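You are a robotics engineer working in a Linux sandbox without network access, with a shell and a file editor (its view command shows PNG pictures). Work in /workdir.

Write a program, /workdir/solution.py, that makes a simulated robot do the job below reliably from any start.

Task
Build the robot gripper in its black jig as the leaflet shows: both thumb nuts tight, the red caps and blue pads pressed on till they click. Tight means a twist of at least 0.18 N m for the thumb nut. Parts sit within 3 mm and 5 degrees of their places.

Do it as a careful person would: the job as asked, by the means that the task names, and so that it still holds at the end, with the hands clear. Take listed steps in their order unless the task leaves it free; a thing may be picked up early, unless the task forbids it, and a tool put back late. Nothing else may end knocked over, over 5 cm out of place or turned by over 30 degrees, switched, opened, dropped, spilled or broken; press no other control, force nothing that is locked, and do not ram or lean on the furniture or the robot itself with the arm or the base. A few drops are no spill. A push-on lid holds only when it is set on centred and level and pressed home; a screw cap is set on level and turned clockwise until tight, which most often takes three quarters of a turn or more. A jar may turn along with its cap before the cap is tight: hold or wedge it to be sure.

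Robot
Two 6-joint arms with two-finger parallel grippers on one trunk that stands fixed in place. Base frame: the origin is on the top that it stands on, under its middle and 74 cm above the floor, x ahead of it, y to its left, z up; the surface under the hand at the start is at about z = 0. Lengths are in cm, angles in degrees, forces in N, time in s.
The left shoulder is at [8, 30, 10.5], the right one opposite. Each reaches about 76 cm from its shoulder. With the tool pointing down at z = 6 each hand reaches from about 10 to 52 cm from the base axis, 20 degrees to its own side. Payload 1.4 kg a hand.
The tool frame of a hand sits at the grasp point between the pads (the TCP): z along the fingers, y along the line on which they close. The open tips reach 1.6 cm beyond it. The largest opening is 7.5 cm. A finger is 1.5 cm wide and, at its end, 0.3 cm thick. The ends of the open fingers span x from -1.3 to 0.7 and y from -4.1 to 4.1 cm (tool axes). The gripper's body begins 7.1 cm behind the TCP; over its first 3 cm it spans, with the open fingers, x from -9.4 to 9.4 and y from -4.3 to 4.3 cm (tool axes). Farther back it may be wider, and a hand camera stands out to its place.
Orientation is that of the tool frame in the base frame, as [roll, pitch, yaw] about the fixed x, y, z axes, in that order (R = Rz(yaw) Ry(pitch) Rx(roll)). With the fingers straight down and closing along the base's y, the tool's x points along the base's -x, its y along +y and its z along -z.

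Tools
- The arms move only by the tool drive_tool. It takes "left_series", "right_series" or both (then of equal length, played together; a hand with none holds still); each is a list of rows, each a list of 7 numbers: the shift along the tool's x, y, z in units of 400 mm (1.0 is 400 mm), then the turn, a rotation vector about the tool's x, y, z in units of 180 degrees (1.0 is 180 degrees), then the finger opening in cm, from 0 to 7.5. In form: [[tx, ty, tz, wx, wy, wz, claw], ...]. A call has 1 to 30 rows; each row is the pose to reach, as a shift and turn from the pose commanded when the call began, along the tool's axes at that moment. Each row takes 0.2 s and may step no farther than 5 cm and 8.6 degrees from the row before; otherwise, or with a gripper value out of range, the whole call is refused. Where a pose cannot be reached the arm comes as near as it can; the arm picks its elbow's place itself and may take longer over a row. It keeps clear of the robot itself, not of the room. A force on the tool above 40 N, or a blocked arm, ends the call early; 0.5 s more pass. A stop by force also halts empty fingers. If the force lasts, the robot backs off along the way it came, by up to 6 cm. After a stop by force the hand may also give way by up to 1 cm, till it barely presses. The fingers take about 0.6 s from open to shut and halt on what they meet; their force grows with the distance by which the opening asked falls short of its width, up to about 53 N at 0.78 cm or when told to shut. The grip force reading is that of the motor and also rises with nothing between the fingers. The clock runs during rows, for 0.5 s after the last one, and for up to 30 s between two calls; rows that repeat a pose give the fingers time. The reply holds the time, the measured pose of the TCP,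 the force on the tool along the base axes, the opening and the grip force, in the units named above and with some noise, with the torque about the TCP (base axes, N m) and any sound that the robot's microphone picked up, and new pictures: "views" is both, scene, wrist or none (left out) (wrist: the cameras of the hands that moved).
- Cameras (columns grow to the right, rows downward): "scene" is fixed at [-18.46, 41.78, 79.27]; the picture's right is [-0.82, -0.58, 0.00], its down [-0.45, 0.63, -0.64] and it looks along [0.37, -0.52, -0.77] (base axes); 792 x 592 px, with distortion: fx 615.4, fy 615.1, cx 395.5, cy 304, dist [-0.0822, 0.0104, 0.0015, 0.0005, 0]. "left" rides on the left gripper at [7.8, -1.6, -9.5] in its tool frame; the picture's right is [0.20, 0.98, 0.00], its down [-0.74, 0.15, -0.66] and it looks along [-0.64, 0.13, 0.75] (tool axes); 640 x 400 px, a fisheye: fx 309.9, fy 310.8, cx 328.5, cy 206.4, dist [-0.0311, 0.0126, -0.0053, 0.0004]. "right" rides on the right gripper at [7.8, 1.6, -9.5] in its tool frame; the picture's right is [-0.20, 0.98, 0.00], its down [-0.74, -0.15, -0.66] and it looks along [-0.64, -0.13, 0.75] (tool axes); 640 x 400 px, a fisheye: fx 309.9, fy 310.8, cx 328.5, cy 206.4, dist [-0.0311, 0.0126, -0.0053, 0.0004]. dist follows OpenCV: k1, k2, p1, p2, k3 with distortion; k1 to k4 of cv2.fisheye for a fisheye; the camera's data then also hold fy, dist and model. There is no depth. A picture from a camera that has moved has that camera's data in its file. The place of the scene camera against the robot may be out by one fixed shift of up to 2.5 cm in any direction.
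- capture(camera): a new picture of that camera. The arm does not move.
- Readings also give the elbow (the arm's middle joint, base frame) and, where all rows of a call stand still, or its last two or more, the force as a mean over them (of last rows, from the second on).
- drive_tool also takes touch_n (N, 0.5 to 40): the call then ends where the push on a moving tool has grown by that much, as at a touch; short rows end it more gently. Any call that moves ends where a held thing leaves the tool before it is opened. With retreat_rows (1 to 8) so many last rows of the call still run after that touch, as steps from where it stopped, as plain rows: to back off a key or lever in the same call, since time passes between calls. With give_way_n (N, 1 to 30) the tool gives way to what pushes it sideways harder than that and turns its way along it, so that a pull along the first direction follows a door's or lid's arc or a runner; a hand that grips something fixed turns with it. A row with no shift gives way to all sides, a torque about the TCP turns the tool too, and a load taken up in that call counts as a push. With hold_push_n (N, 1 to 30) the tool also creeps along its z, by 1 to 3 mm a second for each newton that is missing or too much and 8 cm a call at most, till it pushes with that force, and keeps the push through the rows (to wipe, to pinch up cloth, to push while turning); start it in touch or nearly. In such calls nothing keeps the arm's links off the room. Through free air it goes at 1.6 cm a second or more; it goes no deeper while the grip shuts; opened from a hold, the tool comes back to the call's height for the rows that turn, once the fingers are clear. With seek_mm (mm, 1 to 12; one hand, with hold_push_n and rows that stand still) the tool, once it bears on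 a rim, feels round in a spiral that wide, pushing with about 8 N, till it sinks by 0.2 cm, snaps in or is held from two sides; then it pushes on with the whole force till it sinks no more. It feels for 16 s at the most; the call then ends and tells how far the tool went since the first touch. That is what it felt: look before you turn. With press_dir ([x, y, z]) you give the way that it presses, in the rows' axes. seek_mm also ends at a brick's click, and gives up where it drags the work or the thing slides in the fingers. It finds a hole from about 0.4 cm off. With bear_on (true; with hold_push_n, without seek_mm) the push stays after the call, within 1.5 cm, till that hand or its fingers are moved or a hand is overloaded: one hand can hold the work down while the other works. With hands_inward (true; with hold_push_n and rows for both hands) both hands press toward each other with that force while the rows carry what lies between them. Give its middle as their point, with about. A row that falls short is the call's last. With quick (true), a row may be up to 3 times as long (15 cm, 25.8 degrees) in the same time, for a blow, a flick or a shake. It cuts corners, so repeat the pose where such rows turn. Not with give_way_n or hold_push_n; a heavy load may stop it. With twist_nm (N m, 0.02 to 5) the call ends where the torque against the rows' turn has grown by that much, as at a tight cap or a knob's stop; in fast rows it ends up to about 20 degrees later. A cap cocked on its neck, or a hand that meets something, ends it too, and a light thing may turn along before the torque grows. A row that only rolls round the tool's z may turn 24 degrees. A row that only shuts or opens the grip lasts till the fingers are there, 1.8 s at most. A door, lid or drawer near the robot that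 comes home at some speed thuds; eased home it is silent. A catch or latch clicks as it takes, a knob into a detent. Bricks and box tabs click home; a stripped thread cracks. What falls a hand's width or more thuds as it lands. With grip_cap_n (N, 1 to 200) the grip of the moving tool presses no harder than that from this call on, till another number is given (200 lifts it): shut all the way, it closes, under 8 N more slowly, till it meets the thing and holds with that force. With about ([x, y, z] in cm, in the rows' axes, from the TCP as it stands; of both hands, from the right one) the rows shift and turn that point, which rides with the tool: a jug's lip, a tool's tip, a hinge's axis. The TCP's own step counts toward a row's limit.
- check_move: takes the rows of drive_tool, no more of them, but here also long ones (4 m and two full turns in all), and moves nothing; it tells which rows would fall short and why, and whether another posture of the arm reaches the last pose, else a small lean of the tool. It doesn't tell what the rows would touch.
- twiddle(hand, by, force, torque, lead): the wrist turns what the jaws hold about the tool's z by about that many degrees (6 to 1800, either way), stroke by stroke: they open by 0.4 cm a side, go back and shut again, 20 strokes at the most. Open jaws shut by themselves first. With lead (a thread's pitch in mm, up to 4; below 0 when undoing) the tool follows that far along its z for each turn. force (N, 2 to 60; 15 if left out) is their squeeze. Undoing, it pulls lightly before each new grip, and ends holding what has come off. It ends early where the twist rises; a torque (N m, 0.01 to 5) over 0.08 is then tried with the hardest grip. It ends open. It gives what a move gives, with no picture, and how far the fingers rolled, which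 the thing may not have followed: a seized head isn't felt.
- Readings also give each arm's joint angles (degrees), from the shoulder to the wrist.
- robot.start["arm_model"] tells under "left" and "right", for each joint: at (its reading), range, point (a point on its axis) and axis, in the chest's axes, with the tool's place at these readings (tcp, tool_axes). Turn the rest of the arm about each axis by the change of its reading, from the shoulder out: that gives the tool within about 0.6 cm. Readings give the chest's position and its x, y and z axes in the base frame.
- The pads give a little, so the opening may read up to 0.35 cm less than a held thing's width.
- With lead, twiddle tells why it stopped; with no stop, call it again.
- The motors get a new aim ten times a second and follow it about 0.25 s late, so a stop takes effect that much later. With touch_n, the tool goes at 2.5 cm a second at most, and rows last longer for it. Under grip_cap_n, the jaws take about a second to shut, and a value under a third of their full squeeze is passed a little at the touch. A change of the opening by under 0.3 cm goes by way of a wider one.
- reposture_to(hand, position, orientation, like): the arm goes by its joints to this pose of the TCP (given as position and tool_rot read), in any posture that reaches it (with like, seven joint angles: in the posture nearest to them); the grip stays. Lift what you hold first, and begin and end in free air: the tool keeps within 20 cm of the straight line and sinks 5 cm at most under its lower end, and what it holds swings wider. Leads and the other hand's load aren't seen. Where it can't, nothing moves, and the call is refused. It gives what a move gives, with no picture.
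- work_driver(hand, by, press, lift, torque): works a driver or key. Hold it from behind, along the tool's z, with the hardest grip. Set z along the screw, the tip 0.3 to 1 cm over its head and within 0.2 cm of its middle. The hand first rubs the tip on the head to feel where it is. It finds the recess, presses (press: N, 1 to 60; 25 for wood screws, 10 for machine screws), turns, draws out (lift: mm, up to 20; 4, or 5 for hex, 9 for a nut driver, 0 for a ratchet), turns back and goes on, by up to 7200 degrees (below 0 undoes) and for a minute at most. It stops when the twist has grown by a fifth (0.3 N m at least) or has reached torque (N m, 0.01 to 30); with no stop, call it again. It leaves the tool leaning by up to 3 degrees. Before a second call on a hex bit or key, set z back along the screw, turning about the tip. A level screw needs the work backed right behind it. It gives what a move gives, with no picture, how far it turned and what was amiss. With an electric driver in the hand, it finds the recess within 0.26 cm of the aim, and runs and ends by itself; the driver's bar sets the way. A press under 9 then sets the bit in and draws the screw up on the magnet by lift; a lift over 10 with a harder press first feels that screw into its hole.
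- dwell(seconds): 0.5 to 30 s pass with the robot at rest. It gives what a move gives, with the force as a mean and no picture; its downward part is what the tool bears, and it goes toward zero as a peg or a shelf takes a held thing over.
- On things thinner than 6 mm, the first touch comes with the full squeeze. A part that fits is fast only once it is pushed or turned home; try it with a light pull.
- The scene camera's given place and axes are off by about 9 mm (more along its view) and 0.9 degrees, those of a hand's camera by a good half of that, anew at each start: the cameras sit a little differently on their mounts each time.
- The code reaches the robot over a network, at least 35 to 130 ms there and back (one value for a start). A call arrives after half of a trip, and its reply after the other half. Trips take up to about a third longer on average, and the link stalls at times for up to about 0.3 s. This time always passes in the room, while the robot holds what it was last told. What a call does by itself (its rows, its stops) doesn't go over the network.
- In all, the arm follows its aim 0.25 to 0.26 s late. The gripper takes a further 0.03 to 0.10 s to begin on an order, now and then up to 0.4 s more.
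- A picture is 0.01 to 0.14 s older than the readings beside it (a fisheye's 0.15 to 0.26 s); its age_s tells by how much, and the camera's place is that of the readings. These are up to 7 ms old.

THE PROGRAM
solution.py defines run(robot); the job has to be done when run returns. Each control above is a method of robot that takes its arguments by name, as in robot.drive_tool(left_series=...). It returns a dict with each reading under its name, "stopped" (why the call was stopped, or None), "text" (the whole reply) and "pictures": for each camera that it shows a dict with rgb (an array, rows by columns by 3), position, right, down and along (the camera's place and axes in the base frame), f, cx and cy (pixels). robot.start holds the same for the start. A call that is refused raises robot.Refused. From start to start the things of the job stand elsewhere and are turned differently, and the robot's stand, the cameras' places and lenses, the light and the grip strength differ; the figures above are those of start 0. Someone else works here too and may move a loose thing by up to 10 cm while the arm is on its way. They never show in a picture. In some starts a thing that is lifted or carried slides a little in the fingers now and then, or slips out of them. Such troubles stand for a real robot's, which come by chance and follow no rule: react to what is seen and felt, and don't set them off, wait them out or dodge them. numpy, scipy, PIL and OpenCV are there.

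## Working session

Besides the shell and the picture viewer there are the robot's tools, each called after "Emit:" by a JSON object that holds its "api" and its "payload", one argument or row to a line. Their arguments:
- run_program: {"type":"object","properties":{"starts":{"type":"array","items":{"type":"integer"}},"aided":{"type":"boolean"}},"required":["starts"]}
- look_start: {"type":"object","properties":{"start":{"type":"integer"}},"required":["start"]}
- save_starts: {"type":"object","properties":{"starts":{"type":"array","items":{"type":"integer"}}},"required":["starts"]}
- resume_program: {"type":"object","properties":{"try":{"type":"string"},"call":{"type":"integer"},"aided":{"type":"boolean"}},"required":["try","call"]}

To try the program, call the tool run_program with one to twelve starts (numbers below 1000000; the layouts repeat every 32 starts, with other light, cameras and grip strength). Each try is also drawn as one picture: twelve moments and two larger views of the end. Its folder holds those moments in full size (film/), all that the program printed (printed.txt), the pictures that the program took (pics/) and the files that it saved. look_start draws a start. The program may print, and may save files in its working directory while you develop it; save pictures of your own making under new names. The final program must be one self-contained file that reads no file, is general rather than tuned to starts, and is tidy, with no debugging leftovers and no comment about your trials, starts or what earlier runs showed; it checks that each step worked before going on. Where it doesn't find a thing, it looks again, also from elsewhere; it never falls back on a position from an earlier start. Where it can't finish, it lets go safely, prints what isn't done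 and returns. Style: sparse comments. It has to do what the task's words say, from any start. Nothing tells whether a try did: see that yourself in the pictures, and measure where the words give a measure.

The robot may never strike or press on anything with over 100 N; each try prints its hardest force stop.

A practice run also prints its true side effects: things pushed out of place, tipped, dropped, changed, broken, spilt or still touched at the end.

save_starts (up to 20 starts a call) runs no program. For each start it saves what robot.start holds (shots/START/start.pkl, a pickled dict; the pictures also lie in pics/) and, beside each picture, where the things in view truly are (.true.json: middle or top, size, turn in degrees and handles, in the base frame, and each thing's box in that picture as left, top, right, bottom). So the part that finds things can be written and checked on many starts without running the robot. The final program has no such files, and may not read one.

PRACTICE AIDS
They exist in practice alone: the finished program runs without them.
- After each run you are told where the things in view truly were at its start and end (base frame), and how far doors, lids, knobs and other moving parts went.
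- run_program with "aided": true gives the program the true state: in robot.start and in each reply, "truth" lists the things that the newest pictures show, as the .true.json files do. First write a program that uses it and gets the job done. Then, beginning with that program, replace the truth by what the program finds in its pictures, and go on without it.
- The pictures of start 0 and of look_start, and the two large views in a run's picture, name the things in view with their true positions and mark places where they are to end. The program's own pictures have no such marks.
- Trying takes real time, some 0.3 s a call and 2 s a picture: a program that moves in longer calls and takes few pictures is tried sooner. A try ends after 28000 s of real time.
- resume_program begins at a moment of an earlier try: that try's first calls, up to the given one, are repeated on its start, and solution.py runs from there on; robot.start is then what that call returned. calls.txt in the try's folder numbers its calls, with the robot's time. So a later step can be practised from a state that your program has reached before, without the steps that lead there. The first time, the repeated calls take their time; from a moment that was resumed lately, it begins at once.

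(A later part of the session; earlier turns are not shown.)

Emit:
{"api": "run_program", "payload": {
  "starts": [7,39,13,45,11,28,29,30,31,2]
}}

```text
start 7: the program ran to its end; ended at 942 s after 509 calls; force stops 0; side effects: none; picture: runs/024_start7/film.png
truly, at the start (base frame, cm): gripper palm middle [7.6, -12.8, 2.1], turned 79.0 degrees; left gripper finger middle [56.5, 4.3, 1.7], turned -101.0 degrees; right gripper finger middle [38.4, -18.4, 1.7], turned -45.0 degrees; pivot pin middle [37.2, -45.1, 2.1], turned -91.0 degrees; finger link middle [15.8, -68.7, 0.5], turned -70.0 degrees; pivot pin middle [37.2, -48.7, 2.1], turned -91.0 degrees; finger link middle [21.9, -49.0, 0.5], turned 91.0 degrees; pivot pin middle [37.2, -52.3, 2.1], turned -91.0 degrees; finger link middle [31.6, -68.7, 0.5], turned -27.0 degrees; pivot pin middle [37.1, -55.9, 2.1], turned -91.0 degrees; finger link middle [12.5, -36.6, 0.5], turned 83.0 degrees; palm cover middle [25.7, 6.9, 0.4], turned 22.0 degrees; thumb nut middle [41.6, -7.8, 0.8], turned 41.0 degrees; finger pad middle [60.2, -59.5, 1.0], turned 68.0 degrees; pin cap middle [48.4, -54.0, 0.7], turned 53.0 degrees; pin cap middle [47.6, -57.7, 0.7], turned 41.0 degrees
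truly, at the end (base frame, cm): gripper palm middle [27.2, -34.0, 2.9], turned -90.0 degrees; left gripper finger middle [37.7, -28.7, 2.5], turned -90.0 degrees; right gripper finger middle [37.6, -39.3, 2.5], turned -91.0 degrees; pivot pin middle [29.1, -35.6, 2.8], turned -102.0 degrees; finger link middle [32.0, -31.3, 2.7], turned -70.0 degrees; pivot pin middle [29.0, -32.4, 2.8], turned -104.0 degrees; finger link middle [32.0, -36.7, 2.7], turned 70.0 degrees; pivot pin middle [27.9, -38.7, 2.8], turned 124.0 degrees; finger link middle [30.8, -39.8, 2.7], turned -110.0 degrees; pivot pin middle [27.9, -29.3, 2.8], turned -104.0 degrees; finger link middle [30.8, -28.2, 2.7], turned 110.0 degrees; palm cover middle [27.5, -34.0, 3.6], turned -90.0 degrees; thumb nut middle [41.6, -7.8, 0.8], turned 41.0 degrees; finger pad middle [24.6, -53.5, 1.0], turned 42.0 degrees; pin cap middle [48.4, -54.0, 0.7], turned 53.0 degrees; pin cap middle [47.6, -57.7, 0.7], turned 41.0 degrees
DONE mem 220 calls 509 cpu 185 real 1493 sim 942.0

start 39: the program ran to its end; ended at 955 s after 254 calls; force stops 0; side effects: none; picture: runs/024_start39/film.png
truly, at the start (base frame, cm): gripper palm middle [7.6, -12.8, 2.1], turned 79.0 degrees; left gripper finger middle [56.5, 4.3, 1.7], turned -101.0 degrees; right gripper finger middle [38.4, -18.4, 1.7], turned -45.0 degrees; pivot pin middle [37.2, -45.1, 2.1], turned -91.0 degrees; finger link middle [15.8, -68.7, 0.5], turned -70.0 degrees; pivot pin middle [37.2, -48.7, 2.1], turned -91.0 degrees; finger link middle [21.9, -49.0, 0.5], turned 91.0 degrees; pivot pin middle [37.2, -52.3, 2.1], turned -91.0 degrees; finger link middle [31.6, -68.7, 0.5], turned -27.0 degrees; pivot pin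 middle [37.1, -55.9, 2.1], turned -91.0 degrees; finger link middle [12.5, -36.6, 0.5], turned 83.0 degrees; palm cover middle [25.7, 6.9, 0.4], turned 22.0 degrees; thumb nut middle [41.6, -7.8, 0.8], turned 41.0 degrees; finger pad middle [60.2, -59.5, 1.0], turned 68.0 degrees; pin cap middle [48.4, -54.0, 0.7], turned 53.0 degrees; pin cap middle [47.6, -57.7, 0.7], turned 41.0 degrees
truly, at the end (base frame, cm): gripper palm middle [27.2, -34.0, 2.9], turned -90.0 degrees; left gripper finger middle [39.3, -21.1, 0.9], turned 101.0 degrees; right gripper finger middle [38.4, -18.4, 1.7], turned -46.0 degrees; pivot pin middle [37.2, -45.1, 2.1], turned -91.0 degrees; finger link middle [15.8, -68.7, 0.5], turned -70.0 degrees; pivot pin middle [37.2, -48.7, 2.1], turned -91.0 degrees; finger link middle [21.9, -49.0, 0.5], turned 91.0 degrees; pivot pin middle [37.2, -52.3, 2.1], turned -91.0 degrees; finger link middle [31.6, -68.7, 0.5], turned -27.0 degrees; pivot pin middle [37.1, -55.9, 2.1], turned -91.0 degrees; finger link middle [12.5, -36.6, 0.5], turned 83.0 degrees; palm cover middle [25.7, 6.9, 0.4], turned 22.0 degrees; thumb nut middle [41.6, -7.8, 0.8], turned 41.0 degrees; finger pad middle [24.3, -53.0, 1.0], turned 48.0 degrees; pin cap middle [48.4, -54.0, 0.7], turned 53.0 degrees; pin cap middle [47.6, -57.7, 0.7], turned 41.0 degrees
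GAVE UP ('left finger', 0) no left finger is to be found mem 211 calls 254 cpu 386 real 2099 sim 955.0

start 13: the program ran to its end; ended at 1241 s after 303 calls; force stops 0; side effects: none; picture: runs/024_start13/film.png
truly, at the start (base frame, cm): gripper palm middle [18.4, 1.5, 2.1], turned -168.0 degrees; left gripper finger middle [22.4, 12.9, 1.7], turned -80.0 degrees; right gripper finger middle [36.5, 5.0, 1.7], turned 149.0 degrees; pivot pin middle [38.7, -28.3, 2.1], turned -99.0 degrees; finger link middle [20.3, -18.6, 0.5], turned 21.0 degrees; pivot pin middle [38.1, -31.9, 2.1], turned -99.0 degrees; finger link middle [29.2, -42.3, 0.5], turned 161.0 degrees; pivot pin middle [37.5, -35.4, 2.1], turned -99.0 degrees; finger link middle [44.2, -43.5, 0.5], turned -15.0 degrees; pivot pin middle [37.0, -39.0, 2.1], turned -99.0 degrees; finger link middle [49.3, -16.1, 0.5], turned 14.0 degrees; palm cover middle [54.1, 16.4, 0.4], turned 34.0 degrees; thumb nut middle [36.8, 30.2, 0.8], turned 117.0 degrees; finger pad middle [44.0, -25.0, 1.0], turned 82.0 degrees; pin cap middle [44.8, -13.4, 0.7], turned -168.0 degrees; pin cap middle [24.5, -47.7, 0.7], turned 1.0 degrees
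truly, at the end (base frame, cm): gripper palm middle [27.2, -14.0, 2.9], turned -90.0 degrees; left gripper finger middle [37.7, -8.7, 2.5], turned -90.0 degrees; right gripper finger middle [34.9, -28.6, 1.4], turned 169.0 degrees; pivot pin middle [38.7, -28.6, 2.1], turned -99.0 degrees; finger link middle [20.3, -18.6, 0.5], turned 21.0 degrees; pivot pin middle [38.1, -32.1, 2.1], turned -99.0 degrees; finger link middle [29.2, -42.3, 0.5], turned 161.0 degrees; pivot pin middle [37.6, -35.7, 2.1], turned -99.0 degrees; finger link middle [44.2, -43.5, 0.5], turned -15.0 degrees; pivot pin middle [37.0, -39.2, 2.1], turned -99.0 degrees; finger link middle [49.3, -16.1, 0.5], turned 14.0 degrees; palm cover middle [54.1, 16.4, 0.4], turned 34.0 degrees; thumb nut middle [36.8, 30.2, 0.8], turned 117.0 degrees; finger pad middle [44.0, -25.1, 1.0], turned 85.0 degrees; pin cap middle [44.8, -13.4, 0.7], turned -168.0 degrees; pin cap middle [24.5, -47.7, 0.7], turned 1.0 degrees
GAVE UP ('right finger', 0) no right finger is to be found mem 210 calls 303 cpu 597 real 2768 sim 1240.5

start 45: the program ran to its end; ended at 1552 s after 323 calls; force stops 0; side effects: none; picture: runs/024_start45/film.png
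truly, at the start (base frame, cm): gripper palm middle [18.4, 1.5, 2.1], turned -168.0 degrees; left gripper finger middle [22.4, 12.9, 1.7], turned -80.0 degrees; right gripper finger middle [36.5, 5.0, 1.7], turned 149.0 degrees; pivot pin middle [38.7, -28.3, 2.1], turned -99.0 degrees; finger link middle [20.3, -18.6, 0.5], turned 21.0 degrees; pivot pin middle [38.1, -31.9, 2.1], turned -99.0 degrees; finger link middle [29.2, -42.3, 0.5], turned 161.0 degrees; pivot pin middle [37.5, -35.4, 2.1], turned -99.0 degrees; finger link middle [44.2, -43.5, 0.5], turned -15.0 degrees; pivot pin middle [37.0, -39.0, 2.1], turned -99.0 degrees; finger link middle [49.3, -16.1, 0.5], turned 14.0 degrees; palm cover middle [54.1, 16.4, 0.4], turned 34.0 degrees; thumb nut middle [36.8, 30.2, 0.8], turned 117.0 degrees; finger pad middle [44.0, -25.0, 1.0], turned 82.0 degrees; pin cap middle [44.8, -13.4, 0.7], turned -168.0 degrees; pin cap middle [24.5, -47.7, 0.7], turned 1.0 degrees
truly, at the end (base frame, cm): gripper palm middle [27.2, -14.0, 2.9], turned -90.0 degrees; left gripper finger middle [37.7, -8.7, 2.5], turned -90.0 degrees; right gripper finger middle [31.2, -23.2, 3.4], turned -90.0 degrees; pivot pin middle [38.7, -28.3, 2.1], turned -99.0 degrees; finger link middle [20.1, -18.7, 0.5], turned 25.0 degrees; pivot pin middle [38.1, -31.9, 2.1], turned -99.0 degrees; finger link middle [29.2, -42.3, 0.5], turned 161.0 degrees; pivot pin middle [37.5, -35.4, 2.1], turned -99.0 degrees; finger link middle [44.2, -43.5, 0.5], turned -15.0 degrees; pivot pin middle [37.0, -39.0, 2.1], turned -99.0 degrees; finger link middle [49.3, -16.1, 0.5], turned 14.0 degrees; finger pad middle [44.0, -25.0, 1.0], turned 82.0 degrees; pin cap middle [44.8, -13.4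, 0.7], turned -168.0 degrees; pin cap middle [24.5, -47.7, 0.7], turned 1.0 degrees; finger pad middle [22.0, -30.1, 1.0], turned 119.0 degrees; pin cap middle [14.6, -39.2, 0.7], turned 29.0 degrees
GAVE UP ('right finger', 0) the right finger is not where it was mem 235 calls 323 cpu 742 real 3110 sim 1551.9

start 11: the program ran to its end; ended at 866 s after 135 calls; force stops 0; side effects: none; picture: runs/024_start11/film.png
truly, at the start (base frame, cm): gripper palm middle [29.4, 5.1, 2.1], turned 16.0 degrees; left gripper finger middle [44.6, 34.3, 1.7], turned 119.0 degrees; right gripper finger middle [42.3, 7.0, 1.7], turned -169.0 degrees; pivot pin middle [34.1, -20.9, 2.1], turned -122.0 degrees; finger link middle [43.9, -27.2, 0.5], turned -92.0 degrees; pivot pin middle [32.2, -24.0, 2.1], turned -122.0 degrees; finger link middle [46.4, -15.9, 0.5], turned -15.0 degrees; pivot pin middle [30.3, -27.0, 2.1], turned -122.0 degrees; finger link middle [22.1, -47.9, 0.5], turned -157.0 degrees; pivot pin middle [28.4, -30.1, 2.1], turned -122.0 degrees; finger link middle [6.3, -11.8, 0.5], turned 48.0 degrees; palm cover middle [5.6, 14.9, 0.4], turned -72.0 degrees; thumb nut middle [41.9, 18.8, 0.8], turned 156.0 degrees; finger pad middle [24.2, -35.6, 1.0], turned -18.0 degrees; pin cap middle [15.0, -39.3, 0.7], turned 16.0 degrees; pin cap middle [40.4, -47.1, 0.7], turned 154.0 degrees
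truly, at the end (base frame, cm): gripper palm middle [27.9, -5.4, 3.7], turned -152.0 degrees; left gripper finger middle [44.6, 34.3, 1.7], turned 119.0 degrees; right gripper finger middle [42.3, 7.0, 1.7], turned -169.0 degrees; pivot pin middle [34.1, -20.9, 2.1], turned -122.0 degrees; finger link middle [43.9, -27.2, 0.5], turned -92.0 degrees; pivot pin middle [32.2, -24.0, 2.1], turned -122.0 degrees; finger link middle [46.4, -15.9, 0.5], turned -15.0 degrees; pivot pin middle [30.3, -27.0, 2.1], turned -122.0 degrees; finger link middle [22.1, -47.9, 0.5], turned -157.0 degrees; pivot pin middle [28.4, -30.1, 2.1], turned -122.0 degrees; finger link middle [6.3, -11.8, 0.5], turned 48.0 degrees; palm cover middle [5.6, 14.9, 0.4], turned -72.0 degrees; thumb nut middle [41.9, 18.8, 0.8], turned 156.0 degrees; finger pad middle [24.2, -35.6, 1.0], turned -18.0 degrees; pin cap middle [15.0, -39.3, 0.7], turned 16.0 degrees; pin cap middle [40.4, -47.1, 0.7], turned 154.0 degrees
GAVE UP ('palm', 0) no palm is to be found mem 234 calls 135 cpu 441 real 2111 sim 865.5

start 28: the program ran to its end; ended at 928 s after 208 calls; force stops 0; side effects: grip cap on the floor; picture: runs/024_start28/film.png
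truly, at the start (base frame, cm): gripper palm middle [9.2, 11.1, 2.1], turned 138.0 degrees; left gripper finger middle [26.8, 12.0, 1.7], turned -152.0 degrees; right gripper finger middle [39.9, 24.7, 1.7], turned -8.0 degrees; pivot pin middle [40.4, -20.2, 2.1], turned -94.0 degrees; finger link middle [34.1, -24.2, 0.5], turned 12.0 degrees; pivot pin middle [40.1, -23.8, 2.1], turned -94.0 degrees; finger link middle [33.7, -47.3, 0.5], turned 88.0 degrees; pivot pin middle [39.9, -27.4, 2.1], turned -94.0 degrees; finger link middle [48.2, -18.3, 0.5], turned -19.0 degrees; pivot pin middle [39.6, -30.9, 2.1], turned -94.0 degrees; finger link middle [43.2, -40.1, 0.5], turned -31.0 degrees; palm cover middle [24.3, 28.1, 0.4], turned -52.0 degrees; thumb nut middle [46.9, 14.9, 0.8], turned -86.0 degrees; finger pad middle [20.6, -2.3, 1.0], turned 25.0 degrees; pin cap middle [17.7, -15.2, 0.7], turned 44.0 degrees; pin cap middle [19.9, -8.7, 0.7], turned -91.0 degrees
truly, at the end (base frame, cm): gripper palm middle [27.2, -4.0, 2.9], turned -90.0 degrees; left gripper finger middle [37.6, 1.3, 2.5], turned -89.0 degrees; right gripper finger middle [45.9, -7.6, 2.4], turned -88.0 degrees; pivot pin middle [40.4, -20.2, 2.1], turned -94.0 degrees; finger link middle [34.1, -24.2, 0.5], turned 12.0 degrees; pivot pin middle [40.1, -23.8, 2.1], turned -94.0 degrees; finger link middle [33.7, -47.3, 0.5], turned 88.0 degrees; pivot pin middle [39.9, -27.4, 2.1], turned -94.0 degrees; finger link middle [48.2, -18.3, 0.5], turned -19.0 degrees; pivot pin middle [39.6, -30.9, 2.1], turned -94.0 degrees; finger link middle [43.2, -40.1, 0.5], turned -31.0 degrees; palm cover middle [24.3, 28.1, 0.4], turned -52.0 degrees; thumb nut middle [46.9, 14.9, 0.8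], turned -86.0 degrees; finger pad middle [21.2, -2.0, 1.1], turned 12.0 degrees; pin cap middle [17.7, -15.2, 0.7], turned 44.0 degrees; pin cap middle [-40.7, -33.4, -73.2], turned 125.0 degrees
GAVE UP ('right finger', 0) the place of the right finger is out of reach mem 212 calls 208 cpu 491 real 2444 sim 928.2

start 29: the program ran to its end; ended at 1676 s after 359 calls; force stops 0; side effects: none; picture: runs/024_start29/film.png
truly, at the start (base frame, cm): gripper palm middle [32.8, 28.5, 2.1], turned -114.0 degrees; left gripper finger middle [55.7, 38.5, 1.7], turned 119.0 degrees; right gripper finger middle [44.5, 19.1, 1.7], turned 44.0 degrees; pivot pin middle [39.5, -6.1, 2.1], turned -102.0 degrees; finger link middle [23.3, -24.2, 0.5], turned -163.0 degrees; pivot pin middle [38.7, -9.6, 2.1], turned -102.0 degrees; finger link middle [26.6, -10.6, 0.5], turned 63.0 degrees; pivot pin middle [37.9, -13.2, 2.1], turned -102.0 degrees; finger link middle [46.9, -6.6, 0.5], turned -3.0 degrees; pivot pin middle [37.2, -16.7, 2.1], turned -102.0 degrees; finger link middle [32.5, -35.3, 0.5], turned -35.0 degrees; palm cover middle [16.7, 48.7, 0.4], turned -147.0 degrees; thumb nut middle [16.3, 23.5, 0.8], turned 47.0 degrees; finger pad middle [13.4, 8.2, 1.0], turned -173.0 degrees; pin cap middle [44.7, -18.4, 0.7], turned 179.0 degrees; pin cap middle [9.3, -14.1, 0.7], turned 19.0 degrees
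truly, at the end (base frame, cm): gripper palm middle [27.2, 6.0, 2.9], turned -90.0 degrees; left gripper finger middle [37.7, 11.3, 2.5], turned -90.0 degrees; right gripper finger middle [37.4, -3.4, 3.3], turned -90.0 degrees; pivot pin middle [39.5, -6.2, 2.1], turned -103.0 degrees; finger link middle [23.3, -24.2, 0.5], turned -163.0 degrees; pivot pin middle [38.7, -9.7, 2.1], turned -103.0 degrees; finger link middle [26.6, -10.6, 0.5], turned 63.0 degrees; pivot pin middle [38.0, -13.2, 2.1], turned -103.0 degrees; finger link middle [46.9, -6.6, 0.5], turned -3.0 degrees; pivot pin middle [37.2, -16.7, 2.1], turned -103.0 degrees; finger link middle [32.5, -35.3, 0.5], turned -35.0 degrees; palm cover middle [16.7, 48.7, 0.4], turned -147.0 degrees; thumb nut middle [16.3, 23.5, 0.8], turned 47.0 degrees; finger pad middle [13.4, 8.2, 1.0], turned -173.0 degrees; pin cap middle [44.7, -18.4, 0.7], turned 179.0 degrees; pin cap middle [9.3, -14.1, 0.7], turned 19.0 degrees
GAVE UP ('right finger', 0) the place of the right finger is out of reach mem 257 calls 359 cpu 854 real 3256 sim 1675.8

start 30: the program ran to its end; ended at 1338 s after 290 calls; force stops 0; side effects: none; picture: runs/024_start30/film.png
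truly, at the start (base frame, cm): gripper palm middle [13.5, -1.2, 2.1], turned -106.0 degrees; left gripper finger middle [24.8, 8.3, 1.7], turned 174.0 degrees; right gripper finger middle [57.1, 14.9, 1.7], turned 167.0 degrees; pivot pin middle [41.0, -26.7, 2.1], turned -106.0 degrees; finger link middle [18.2, -18.0, 0.5], turned -76.0 degrees; pivot pin middle [40.0, -30.2, 2.1], turned -106.0 degrees; finger link middle [15.9, -30.7, 0.5], turned -140.0 degrees; pivot pin middle [39.0, -33.6, 2.1], turned -106.0 degrees; finger link middle [42.9, -47.5, 0.5], turned 43.0 degrees; pivot pin middle [38.0, -37.1, 2.1], turned -106.0 degrees; finger link middle [26.5, -36.6, 0.5], turned 32.0 degrees; palm cover middle [17.0, 19.9, 0.4], turned -159.0 degrees; thumb nut middle [38.9, 13.2, 0.8], turned -78.0 degrees; finger pad middle [51.6, -49.0, 1.0], turned -5.0 degrees; pin cap middle [28.2, -49.0, 0.7], turned 142.0 degrees; pin cap middle [26.1, 0.6, 0.7], turned 135.0 degrees
truly, at the end (base frame, cm): gripper palm middle [27.2, -14.0, 2.9], turned -90.0 degrees; left gripper finger middle [37.7, -8.7, 2.5], turned -89.0 degrees; right gripper finger middle [35.9, -22.7, 1.6], turned 123.0 degrees; pivot pin middle [41.0, -26.7, 2.1], turned -106.0 degrees; finger link middle [18.2, -18.0, 0.5], turned -76.0 degrees; pivot pin middle [40.0, -30.2, 2.1], turned -106.0 degrees; finger link middle [15.9, -30.7, 0.5], turned -140.0 degrees; pivot pin middle [39.0, -33.6, 2.1], turned -106.0 degrees; finger link middle [42.9, -47.5, 0.5], turned 43.0 degrees; pivot pin middle [38.0, -37.1, 2.1], turned -106.0 degrees; finger link middle [26.5, -36.6, 0.5], turned 32.0 degrees; palm cover middle [17.0, 19.9, 0.4], turned -159.0 degrees; thumb nut middle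 [38.9, 13.2, 0.8], turned -78.0 degrees; finger pad middle [51.6, -49.0, 1.0], turned -5.0 degrees; pin cap middle [28.2, -49.0, 0.7], turned 142.0 degrees; pin cap middle [26.1, 0.6, 0.7], turned 135.0 degrees
GAVE UP ('right finger', 0) the right finger is not where it was mem 232 calls 290 cpu 663 real 2830 sim 1337.6

start 31: the program ran to its end; ended at 1131 s after 214 calls; force stops 0; side effects: none; picture: runs/024_start31/film.png
truly, at the start (base frame, cm): gripper palm middle [21.5, 23.3, 2.1], turned -172.0 degrees; left gripper finger middle [39.9, 22.3, 1.7], turned -167.0 degrees; right gripper finger middle [44.3, 45.9, 1.7], turned -157.0 degrees; pivot pin middle [40.9, -9.2, 2.1], turned -107.0 degrees; finger link middle [30.0, -9.6, 0.5], turned -60.0 degrees; pivot pin middle [39.8, -12.6, 2.1], turned -107.0 degrees; finger link middle [41.3, -36.9, 0.5], turned 114.0 degrees; pivot pin middle [38.7, -16.1, 2.1], turned -107.0 degrees; finger link middle [19.6, -14.1, 0.5], turned -158.0 degrees; pivot pin middle [37.7, -19.5, 2.1], turned -107.0 degrees; finger link middle [55.0, -24.1, 0.5], turned -45.0 degrees; palm cover middle [17.5, 39.6, 0.4], turned -93.0 degrees; thumb nut middle [34.6, 48.2, 0.8], turned 166.0 degrees; finger pad middle [55.1, -11.9, 1.0], turned -81.0 degrees; pin cap middle [46.4, 4.7, 0.7], turned -81.0 degrees; pin cap middle [31.3, -29.9, 0.7], turned 42.0 degrees
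truly, at the end (base frame, cm): gripper palm middle [27.2, 6.0, 2.9], turned -90.0 degrees; left gripper finger middle [42.3, 8.6, 3.2], turned 132.0 degrees; right gripper finger middle [44.3, 45.9, 1.7], turned -157.0 degrees; pivot pin middle [40.9, -9.2, 2.1], turned -107.0 degrees; finger link middle [30.0, -9.6, 0.5], turned -60.0 degrees; pivot pin middle [39.8, -12.6, 2.1], turned -107.0 degrees; finger link middle [41.3, -36.9, 0.5], turned 114.0 degrees; pivot pin middle [38.7, -16.1, 2.1], turned -107.0 degrees; finger link middle [19.6, -14.1, 0.5], turned -158.0 degrees; pivot pin middle [37.7, -19.5, 2.1], turned -107.0 degrees; finger link middle [55.0, -24.1, 0.5], turned -45.0 degrees; palm cover middle [17.5, 39.6, 0.4], turned -93.0 degrees; thumb nut middle [34.6, 48.2, 0.8], turned 166.0 degrees; finger pad middle [55.1, -11.9, 1.0], turned -81.0 degrees; pin cap middle [46.4, 4.7, 0.7], turned -81.0 degrees; pin cap middle [31.3, -29.9, 0.7], turned 42.0 degrees
GAVE UP ('left finger', 0) the place of the left finger is out of reach mem 255 calls 214 cpu 577 real 2624 sim 1130.7

start 2: the program ran to its end; ended at 983 s after 133 calls; force stops 0; side effects: none; picture: runs/024_start2/film.png
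truly, at the start (base frame, cm): gripper palm middle [24.2, -7.0, 2.1], turned -172.0 degrees; left gripper finger middle [52.0, 4.7, 1.7], turned 157.0 degrees; right gripper finger middle [25.7, 10.4, 1.7], turned 151.0 degrees; pivot pin middle [36.6, -36.1, 2.1], turned -93.0 degrees; finger link middle [39.4, -59.8, 0.5], turned -46.0 degrees; pivot pin middle [36.4, -39.7, 2.1], turned -93.0 degrees; finger link middle [20.6, -33.5, 0.5], turned -10.0 degrees; pivot pin middle [36.2, -43.2, 2.1], turned -93.0 degrees; finger link middle [9.6, -53.7, 0.5], turned 61.0 degrees; pivot pin middle [36.0, -46.8, 2.1], turned -93.0 degrees; finger link middle [23.7, -52.2, 0.5], turned 168.0 degrees; palm cover middle [38.9, 3.1, 0.4], turned 52.0 degrees; thumb nut middle [36.2, 15.3, 0.8], turned 38.0 degrees; finger pad middle [14.7, -40.2, 1.0], turned -165.0 degrees; pin cap middle [44.7, -47.1, 0.7], turned -145.0 degrees; pin cap middle [50.6, -57.1, 0.7], turned -44.0 degrees
truly, at the end (base frame, cm): gripper palm middle [18.9, -28.7, 2.3], turned -63.0 degrees; left gripper finger middle [52.0, 4.7, 1.7], turned 157.0 degrees; right gripper finger middle [25.7, 10.4, 1.7], turned 151.0 degrees; pivot pin middle [36.6, -36.1, 2.1], turned -93.0 degrees; finger link middle [39.4, -59.8, 0.5], turned -46.0 degrees; pivot pin middle [36.4, -39.7, 2.1], turned -93.0 degrees; finger link middle [20.8, -33.7, 0.5], turned -13.0 degrees; pivot pin middle [36.2, -43.2, 2.1], turned -93.0 degrees; finger link middle [9.6, -53.7, 0.5], turned 61.0 degrees; pivot pin middle [36.0, -46.8, 2.1], turned -93.0 degrees; finger link middle [23.7, -52.2, 0.5], turned 168.0 degrees; palm cover middle [38.9, 3.1, 0.4], turned 52.0 degrees; thumb nut middle [36.2, 15.3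, 0.8], turned 38.0 degrees; pin cap middle [44.7, -47.1, 0.7], turned -145.0 degrees; pin cap middle [50.6, -57.1, 0.7], turned -44.0 degrees; thumb nut middle [34.1, -9.2, 0.8], turned 87.0 degrees
GAVE UP ('palm', 0) no palm is to be found mem 200 calls 133 cpu 527 real 2407 sim 983.4
```

```bash
cd /workdir; for s in 39 13 45 11 28 29 30 31 2; do echo "== $s"; awk '/DROP/{n=NR} {a[NR]=$0} END{for(i=n;i<=NR;i++) print a[i]}' runs/024_start$s/dbg.txt | cut -c1-230 | head -12; done
```

```text
== 39
  DROP left finger [-9.1   5.37  5.36  0.    0.   48.94] 199 TROUBLE dropped TROUBLE no left finger is to be found
left finger right p0 r0 s0 w1.6 [-5.  4.] TROUBLE the left finger is not where it was TROUBLE no left finger is to be found
RESULT GAVE UP ('left finger', 0) no left finger is to be found
== 13
  DROP right finger [  9.31  -1.48   6.79   0.     0.   -20.97] 229 TROUBLE dropped
right finger right p0 r0 s0 w1.6 [5. 5.] TROUBLE the right finger is not where it was
right finger right p22 r0 s0 w1.6 [6. 5.] TROUBLE the right finger is not where it was
right finger right p0 r0 s0 w0.8 [5. 4.] TROUBLE the right finger is not where it was
right finger right p0 r0 s0 w0.8 [6. 5.] TROUBLE the right finger is not where it was TROUBLE no right finger is to be found TROUBLE no right finger is to be found
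RESULT GAVE UP ('right finger', 0) no right finger is to be found
== 45
  DROP right finger [11.09 -3.9   5.45  0.    0.   41.45] 212 TROUBLE dropped
right finger right p0 r0 s0 w1.6 [5. 4.] TROUBLE the right finger is not where it was
right finger right p0 r0 s0 w1.6 [-2.  4.] TROUBLE the right finger is not where it was
right finger right p15 r0 s0 w1.6 [5. 4.] TROUBLE the right finger is not where it was TROUBLE no right finger is to be found
right finger right p-15 r0 s0 w1.6 [5. 4.] TROUBLE the right finger is not where it was TROUBLE no right finger is to be found
right finger right p30 r0 s0 w1.6 [-2.  4.] TROUBLE the right finger is not where it was
RESULT GAVE UP ('right finger', 0) the right finger is not where it was
== 11
  DROP palm [ -3.14  -3.65   7.87   0.     0.   -46.17] 61 TROUBLE dropped TROUBLE no palm is to be found TROUBLE no palm is to be found TROUBLE no palm is to be found
RESULT GAVE UP ('palm', 0) no palm is to be found
== 28
  DROP right finger [-3.08  1.43  7.72  0.    0.   16.41] 158 TROUBLE dropped
right finger right p0 r0 s0 w1.6 [5. 4.] TROUBLE the right finger is not where it was
right finger right p8 r0 s0 w1.6 [-2.  4.] TROUBLE the right finger is not where it was
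right finger right p15 r0 s0 w1.6 [-2.  4.] TROUBLE the right finger is not where it was
right finger right p0 r0 s0 w0.8 [-2.  4.] TROUBLE the right finger is not where it was
right finger right p0 r0 s0 w0.8 [-2.  4.] TROUBLE the right finger is not where it was
right finger right p15 r0 s0 w1.6 [5. 4.] TROUBLE the right finger is not where it was
right finger right p30 r0 s0 w1.6 [5. 4.] TROUBLE the right finger is not where it was TROUBLE the place of the right finger is out of reach TROUBLE the place of the right finger is out of reach TROUBLE the place of the right fing
RESULT GAVE UP ('right finger', 0) the place of the right finger is out of reach
== 29
  DROP right finger [ 9.61 -2.72  8.21  0.    0.   39.42] 270 TROUBLE dropped
right finger left p0 r0 s0 w1.6 [-2.  4.] TROUBLE the right finger is not where it was
right finger right p0 r0 s0 w0.8 [5. 4.] TROUBLE the right finger is not where it was
right finger left p8 r0 s0 w1.6 [6. 5.] TROUBLE the right finger is not where it was
right finger left p0 r0 s0 w1.6 [-2.  4.] TROUBLE the right finger is not where it was TROUBLE no right finger is to be found
right finger right p30 r0 s0 w1.6 [-2.  4.] TROUBLE the right finger is not where it was
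right finger left p0 r0 s0 w1.6 [5. 4.] TROUBLE the right finger is not where it was TROUBLE the place of the right finger is out of reach TROUBLE the place of the right finger is out of reach
RESULT GAVE UP ('right finger', 0) the place of the right finger is out of reach
== 30
  DROP right finger [  2.74   0.96   8.48   0.     0.   -49.96] 202 TROUBLE dropped
right finger right p0 r0 s0 w1.6 [6. 4.] TROUBLE the right finger is not where it was TROUBLE no right finger is to be found
right finger right p15 r0 s0 w1.6 [5. 4.] TROUBLE the right finger is not where it was TROUBLE no right finger is to be found
right finger right p30 r0 s0 w1.6 [-2.  4.] TROUBLE the right finger is not where it was
RESULT GAVE UP ('right finger', 0) the right finger is not where it was
== 31
  DROP left finger [-0.78  5.39  8.12  0.    0.   35.22] 131 TROUBLE dropped
left finger left p0 r0 s0 w1.6 [-5.  5.] TROUBLE the left finger is not where it was TROUBLE no left finger is to be found TROUBLE no left finger is to be found
left finger left p8 r0 s0 w1.6 [-5.  4.] TROUBLE the left finger is not where it was
left finger left p22 r0 s0 w1.6 [-5.  4.] TROUBLE the left finger is not where it was TROUBLE the place of the left finger is out of reach
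RESULT GAVE UP ('left finger', 0) the place of the left finger is out of reach
== 2
  DROP palm [ 2.86 -8.79  8.38  0.    0.   27.88] 41 TROUBLE dropped TROUBLE no palm is to be found TROUBLE no palm is to be found TROUBLE no palm is to be found TROUBLE no palm is to be found
RESULT GAVE UP ('palm', 0) no palm is to be found
```

```bash
cd /workdir && ls runs/024_start39 runs/024_start39/film; cat mm.py; grep -c DROP runs/024_*/dbg.txt; grep -c TROUBLE runs/024_*/dbg.txt
```

```text
runs/024_start39:
calls.txt
ck_124.pkl
ck_28.pkl
dbg.txt
film
film.png
log.pkl
pics
printed.txt
solution.py

runs/024_start39/film:
00_0s.png
01_39s.png
02_69s.png
03_114s.png
04_147s.png
05_212s.png
06_271s.png
07_380s.png
08_499s.png
09_710s.png
10_854s.png
11_955s.png
import sys,cv2,numpy as np
# usage: mm.py out cols scale rot180 files...
out,cols,sc,rot=sys.argv[1],int(sys.argv[2]),float(sys.argv[3]),int(sys.argv[4])
ims=[]
for f in sys.argv[5:]:
    im=cv2.imread(f)
    if rot: im=im[::-1,::-1].copy()
    im=cv2.resize(im,None,fx=sc,fy=sc,interpolation=cv2.INTER_CUBIC if sc>1 else cv2.INTER_AREA)
    cv2.putText(im,f.split('/')[-1][:-4],(5,18),0,0.6,(0,255,255),2)
    ims.append(im)
H=max(i.shape[0] for i in ims);W=max(i.shape[1] for i in ims)
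ims=[cv2.copyMakeBorder(i,0,H-i.shape[0],0,W-i.shape[1],0) for i in ims]
while len(ims)%cols: ims.append(np.zeros_like(ims[0]))
cv2.imwrite(out,np.vstack([np.hstack(ims[i:i+cols]) for i in range(0,len(ims),cols)]))
runs/024_start11/dbg.txt:2
runs/024_start13/dbg.txt:6
runs/024_start2/dbg.txt:1
runs/024_start28/dbg.txt:5
runs/024_start29/dbg.txt:6
runs/024_start30/dbg.txt:6
runs/024_start31/dbg.txt:4
runs/024_start39/dbg.txt:4
runs/024_start45/dbg.txt:5
runs/024_start7/dbg.txt:9
runs/024_start11/dbg.txt:2
runs/024_start13/dbg.txt:11
runs/024_start2/dbg.txt:1
runs/024_start28/dbg.txt:12
runs/024_start29/dbg.txt:14
runs/024_start30/dbg.txt:10
runs/024_start31/dbg.txt:7
runs/024_start39/dbg.txt:9
runs/024_start45/dbg.txt:10
runs/024_start7/dbg.txt:11
```

```bash
cd /workdir && python - <<'EOF'
import cv2,glob,numpy as np
ims=[]
for s in (39,13,45,11,28,29,30,31,2):
    f=sorted(glob.glob(f'runs/024_start{s}/film/*.png'))[-1]
    im=cv2.imread(f); 
    if not ims: print(im.shape)
    cv2.putText(im,str(s),(5,25),0,0.9,(0,255,255),2); ims.append(cv2.resize(im,(640,480)))
cv2.imwrite('v/a.png',np.vstack([np.hstack(ims[i:i+3]) for i in (0,3,6)]))
EOF
```

```text
(400, 640, 3)
```

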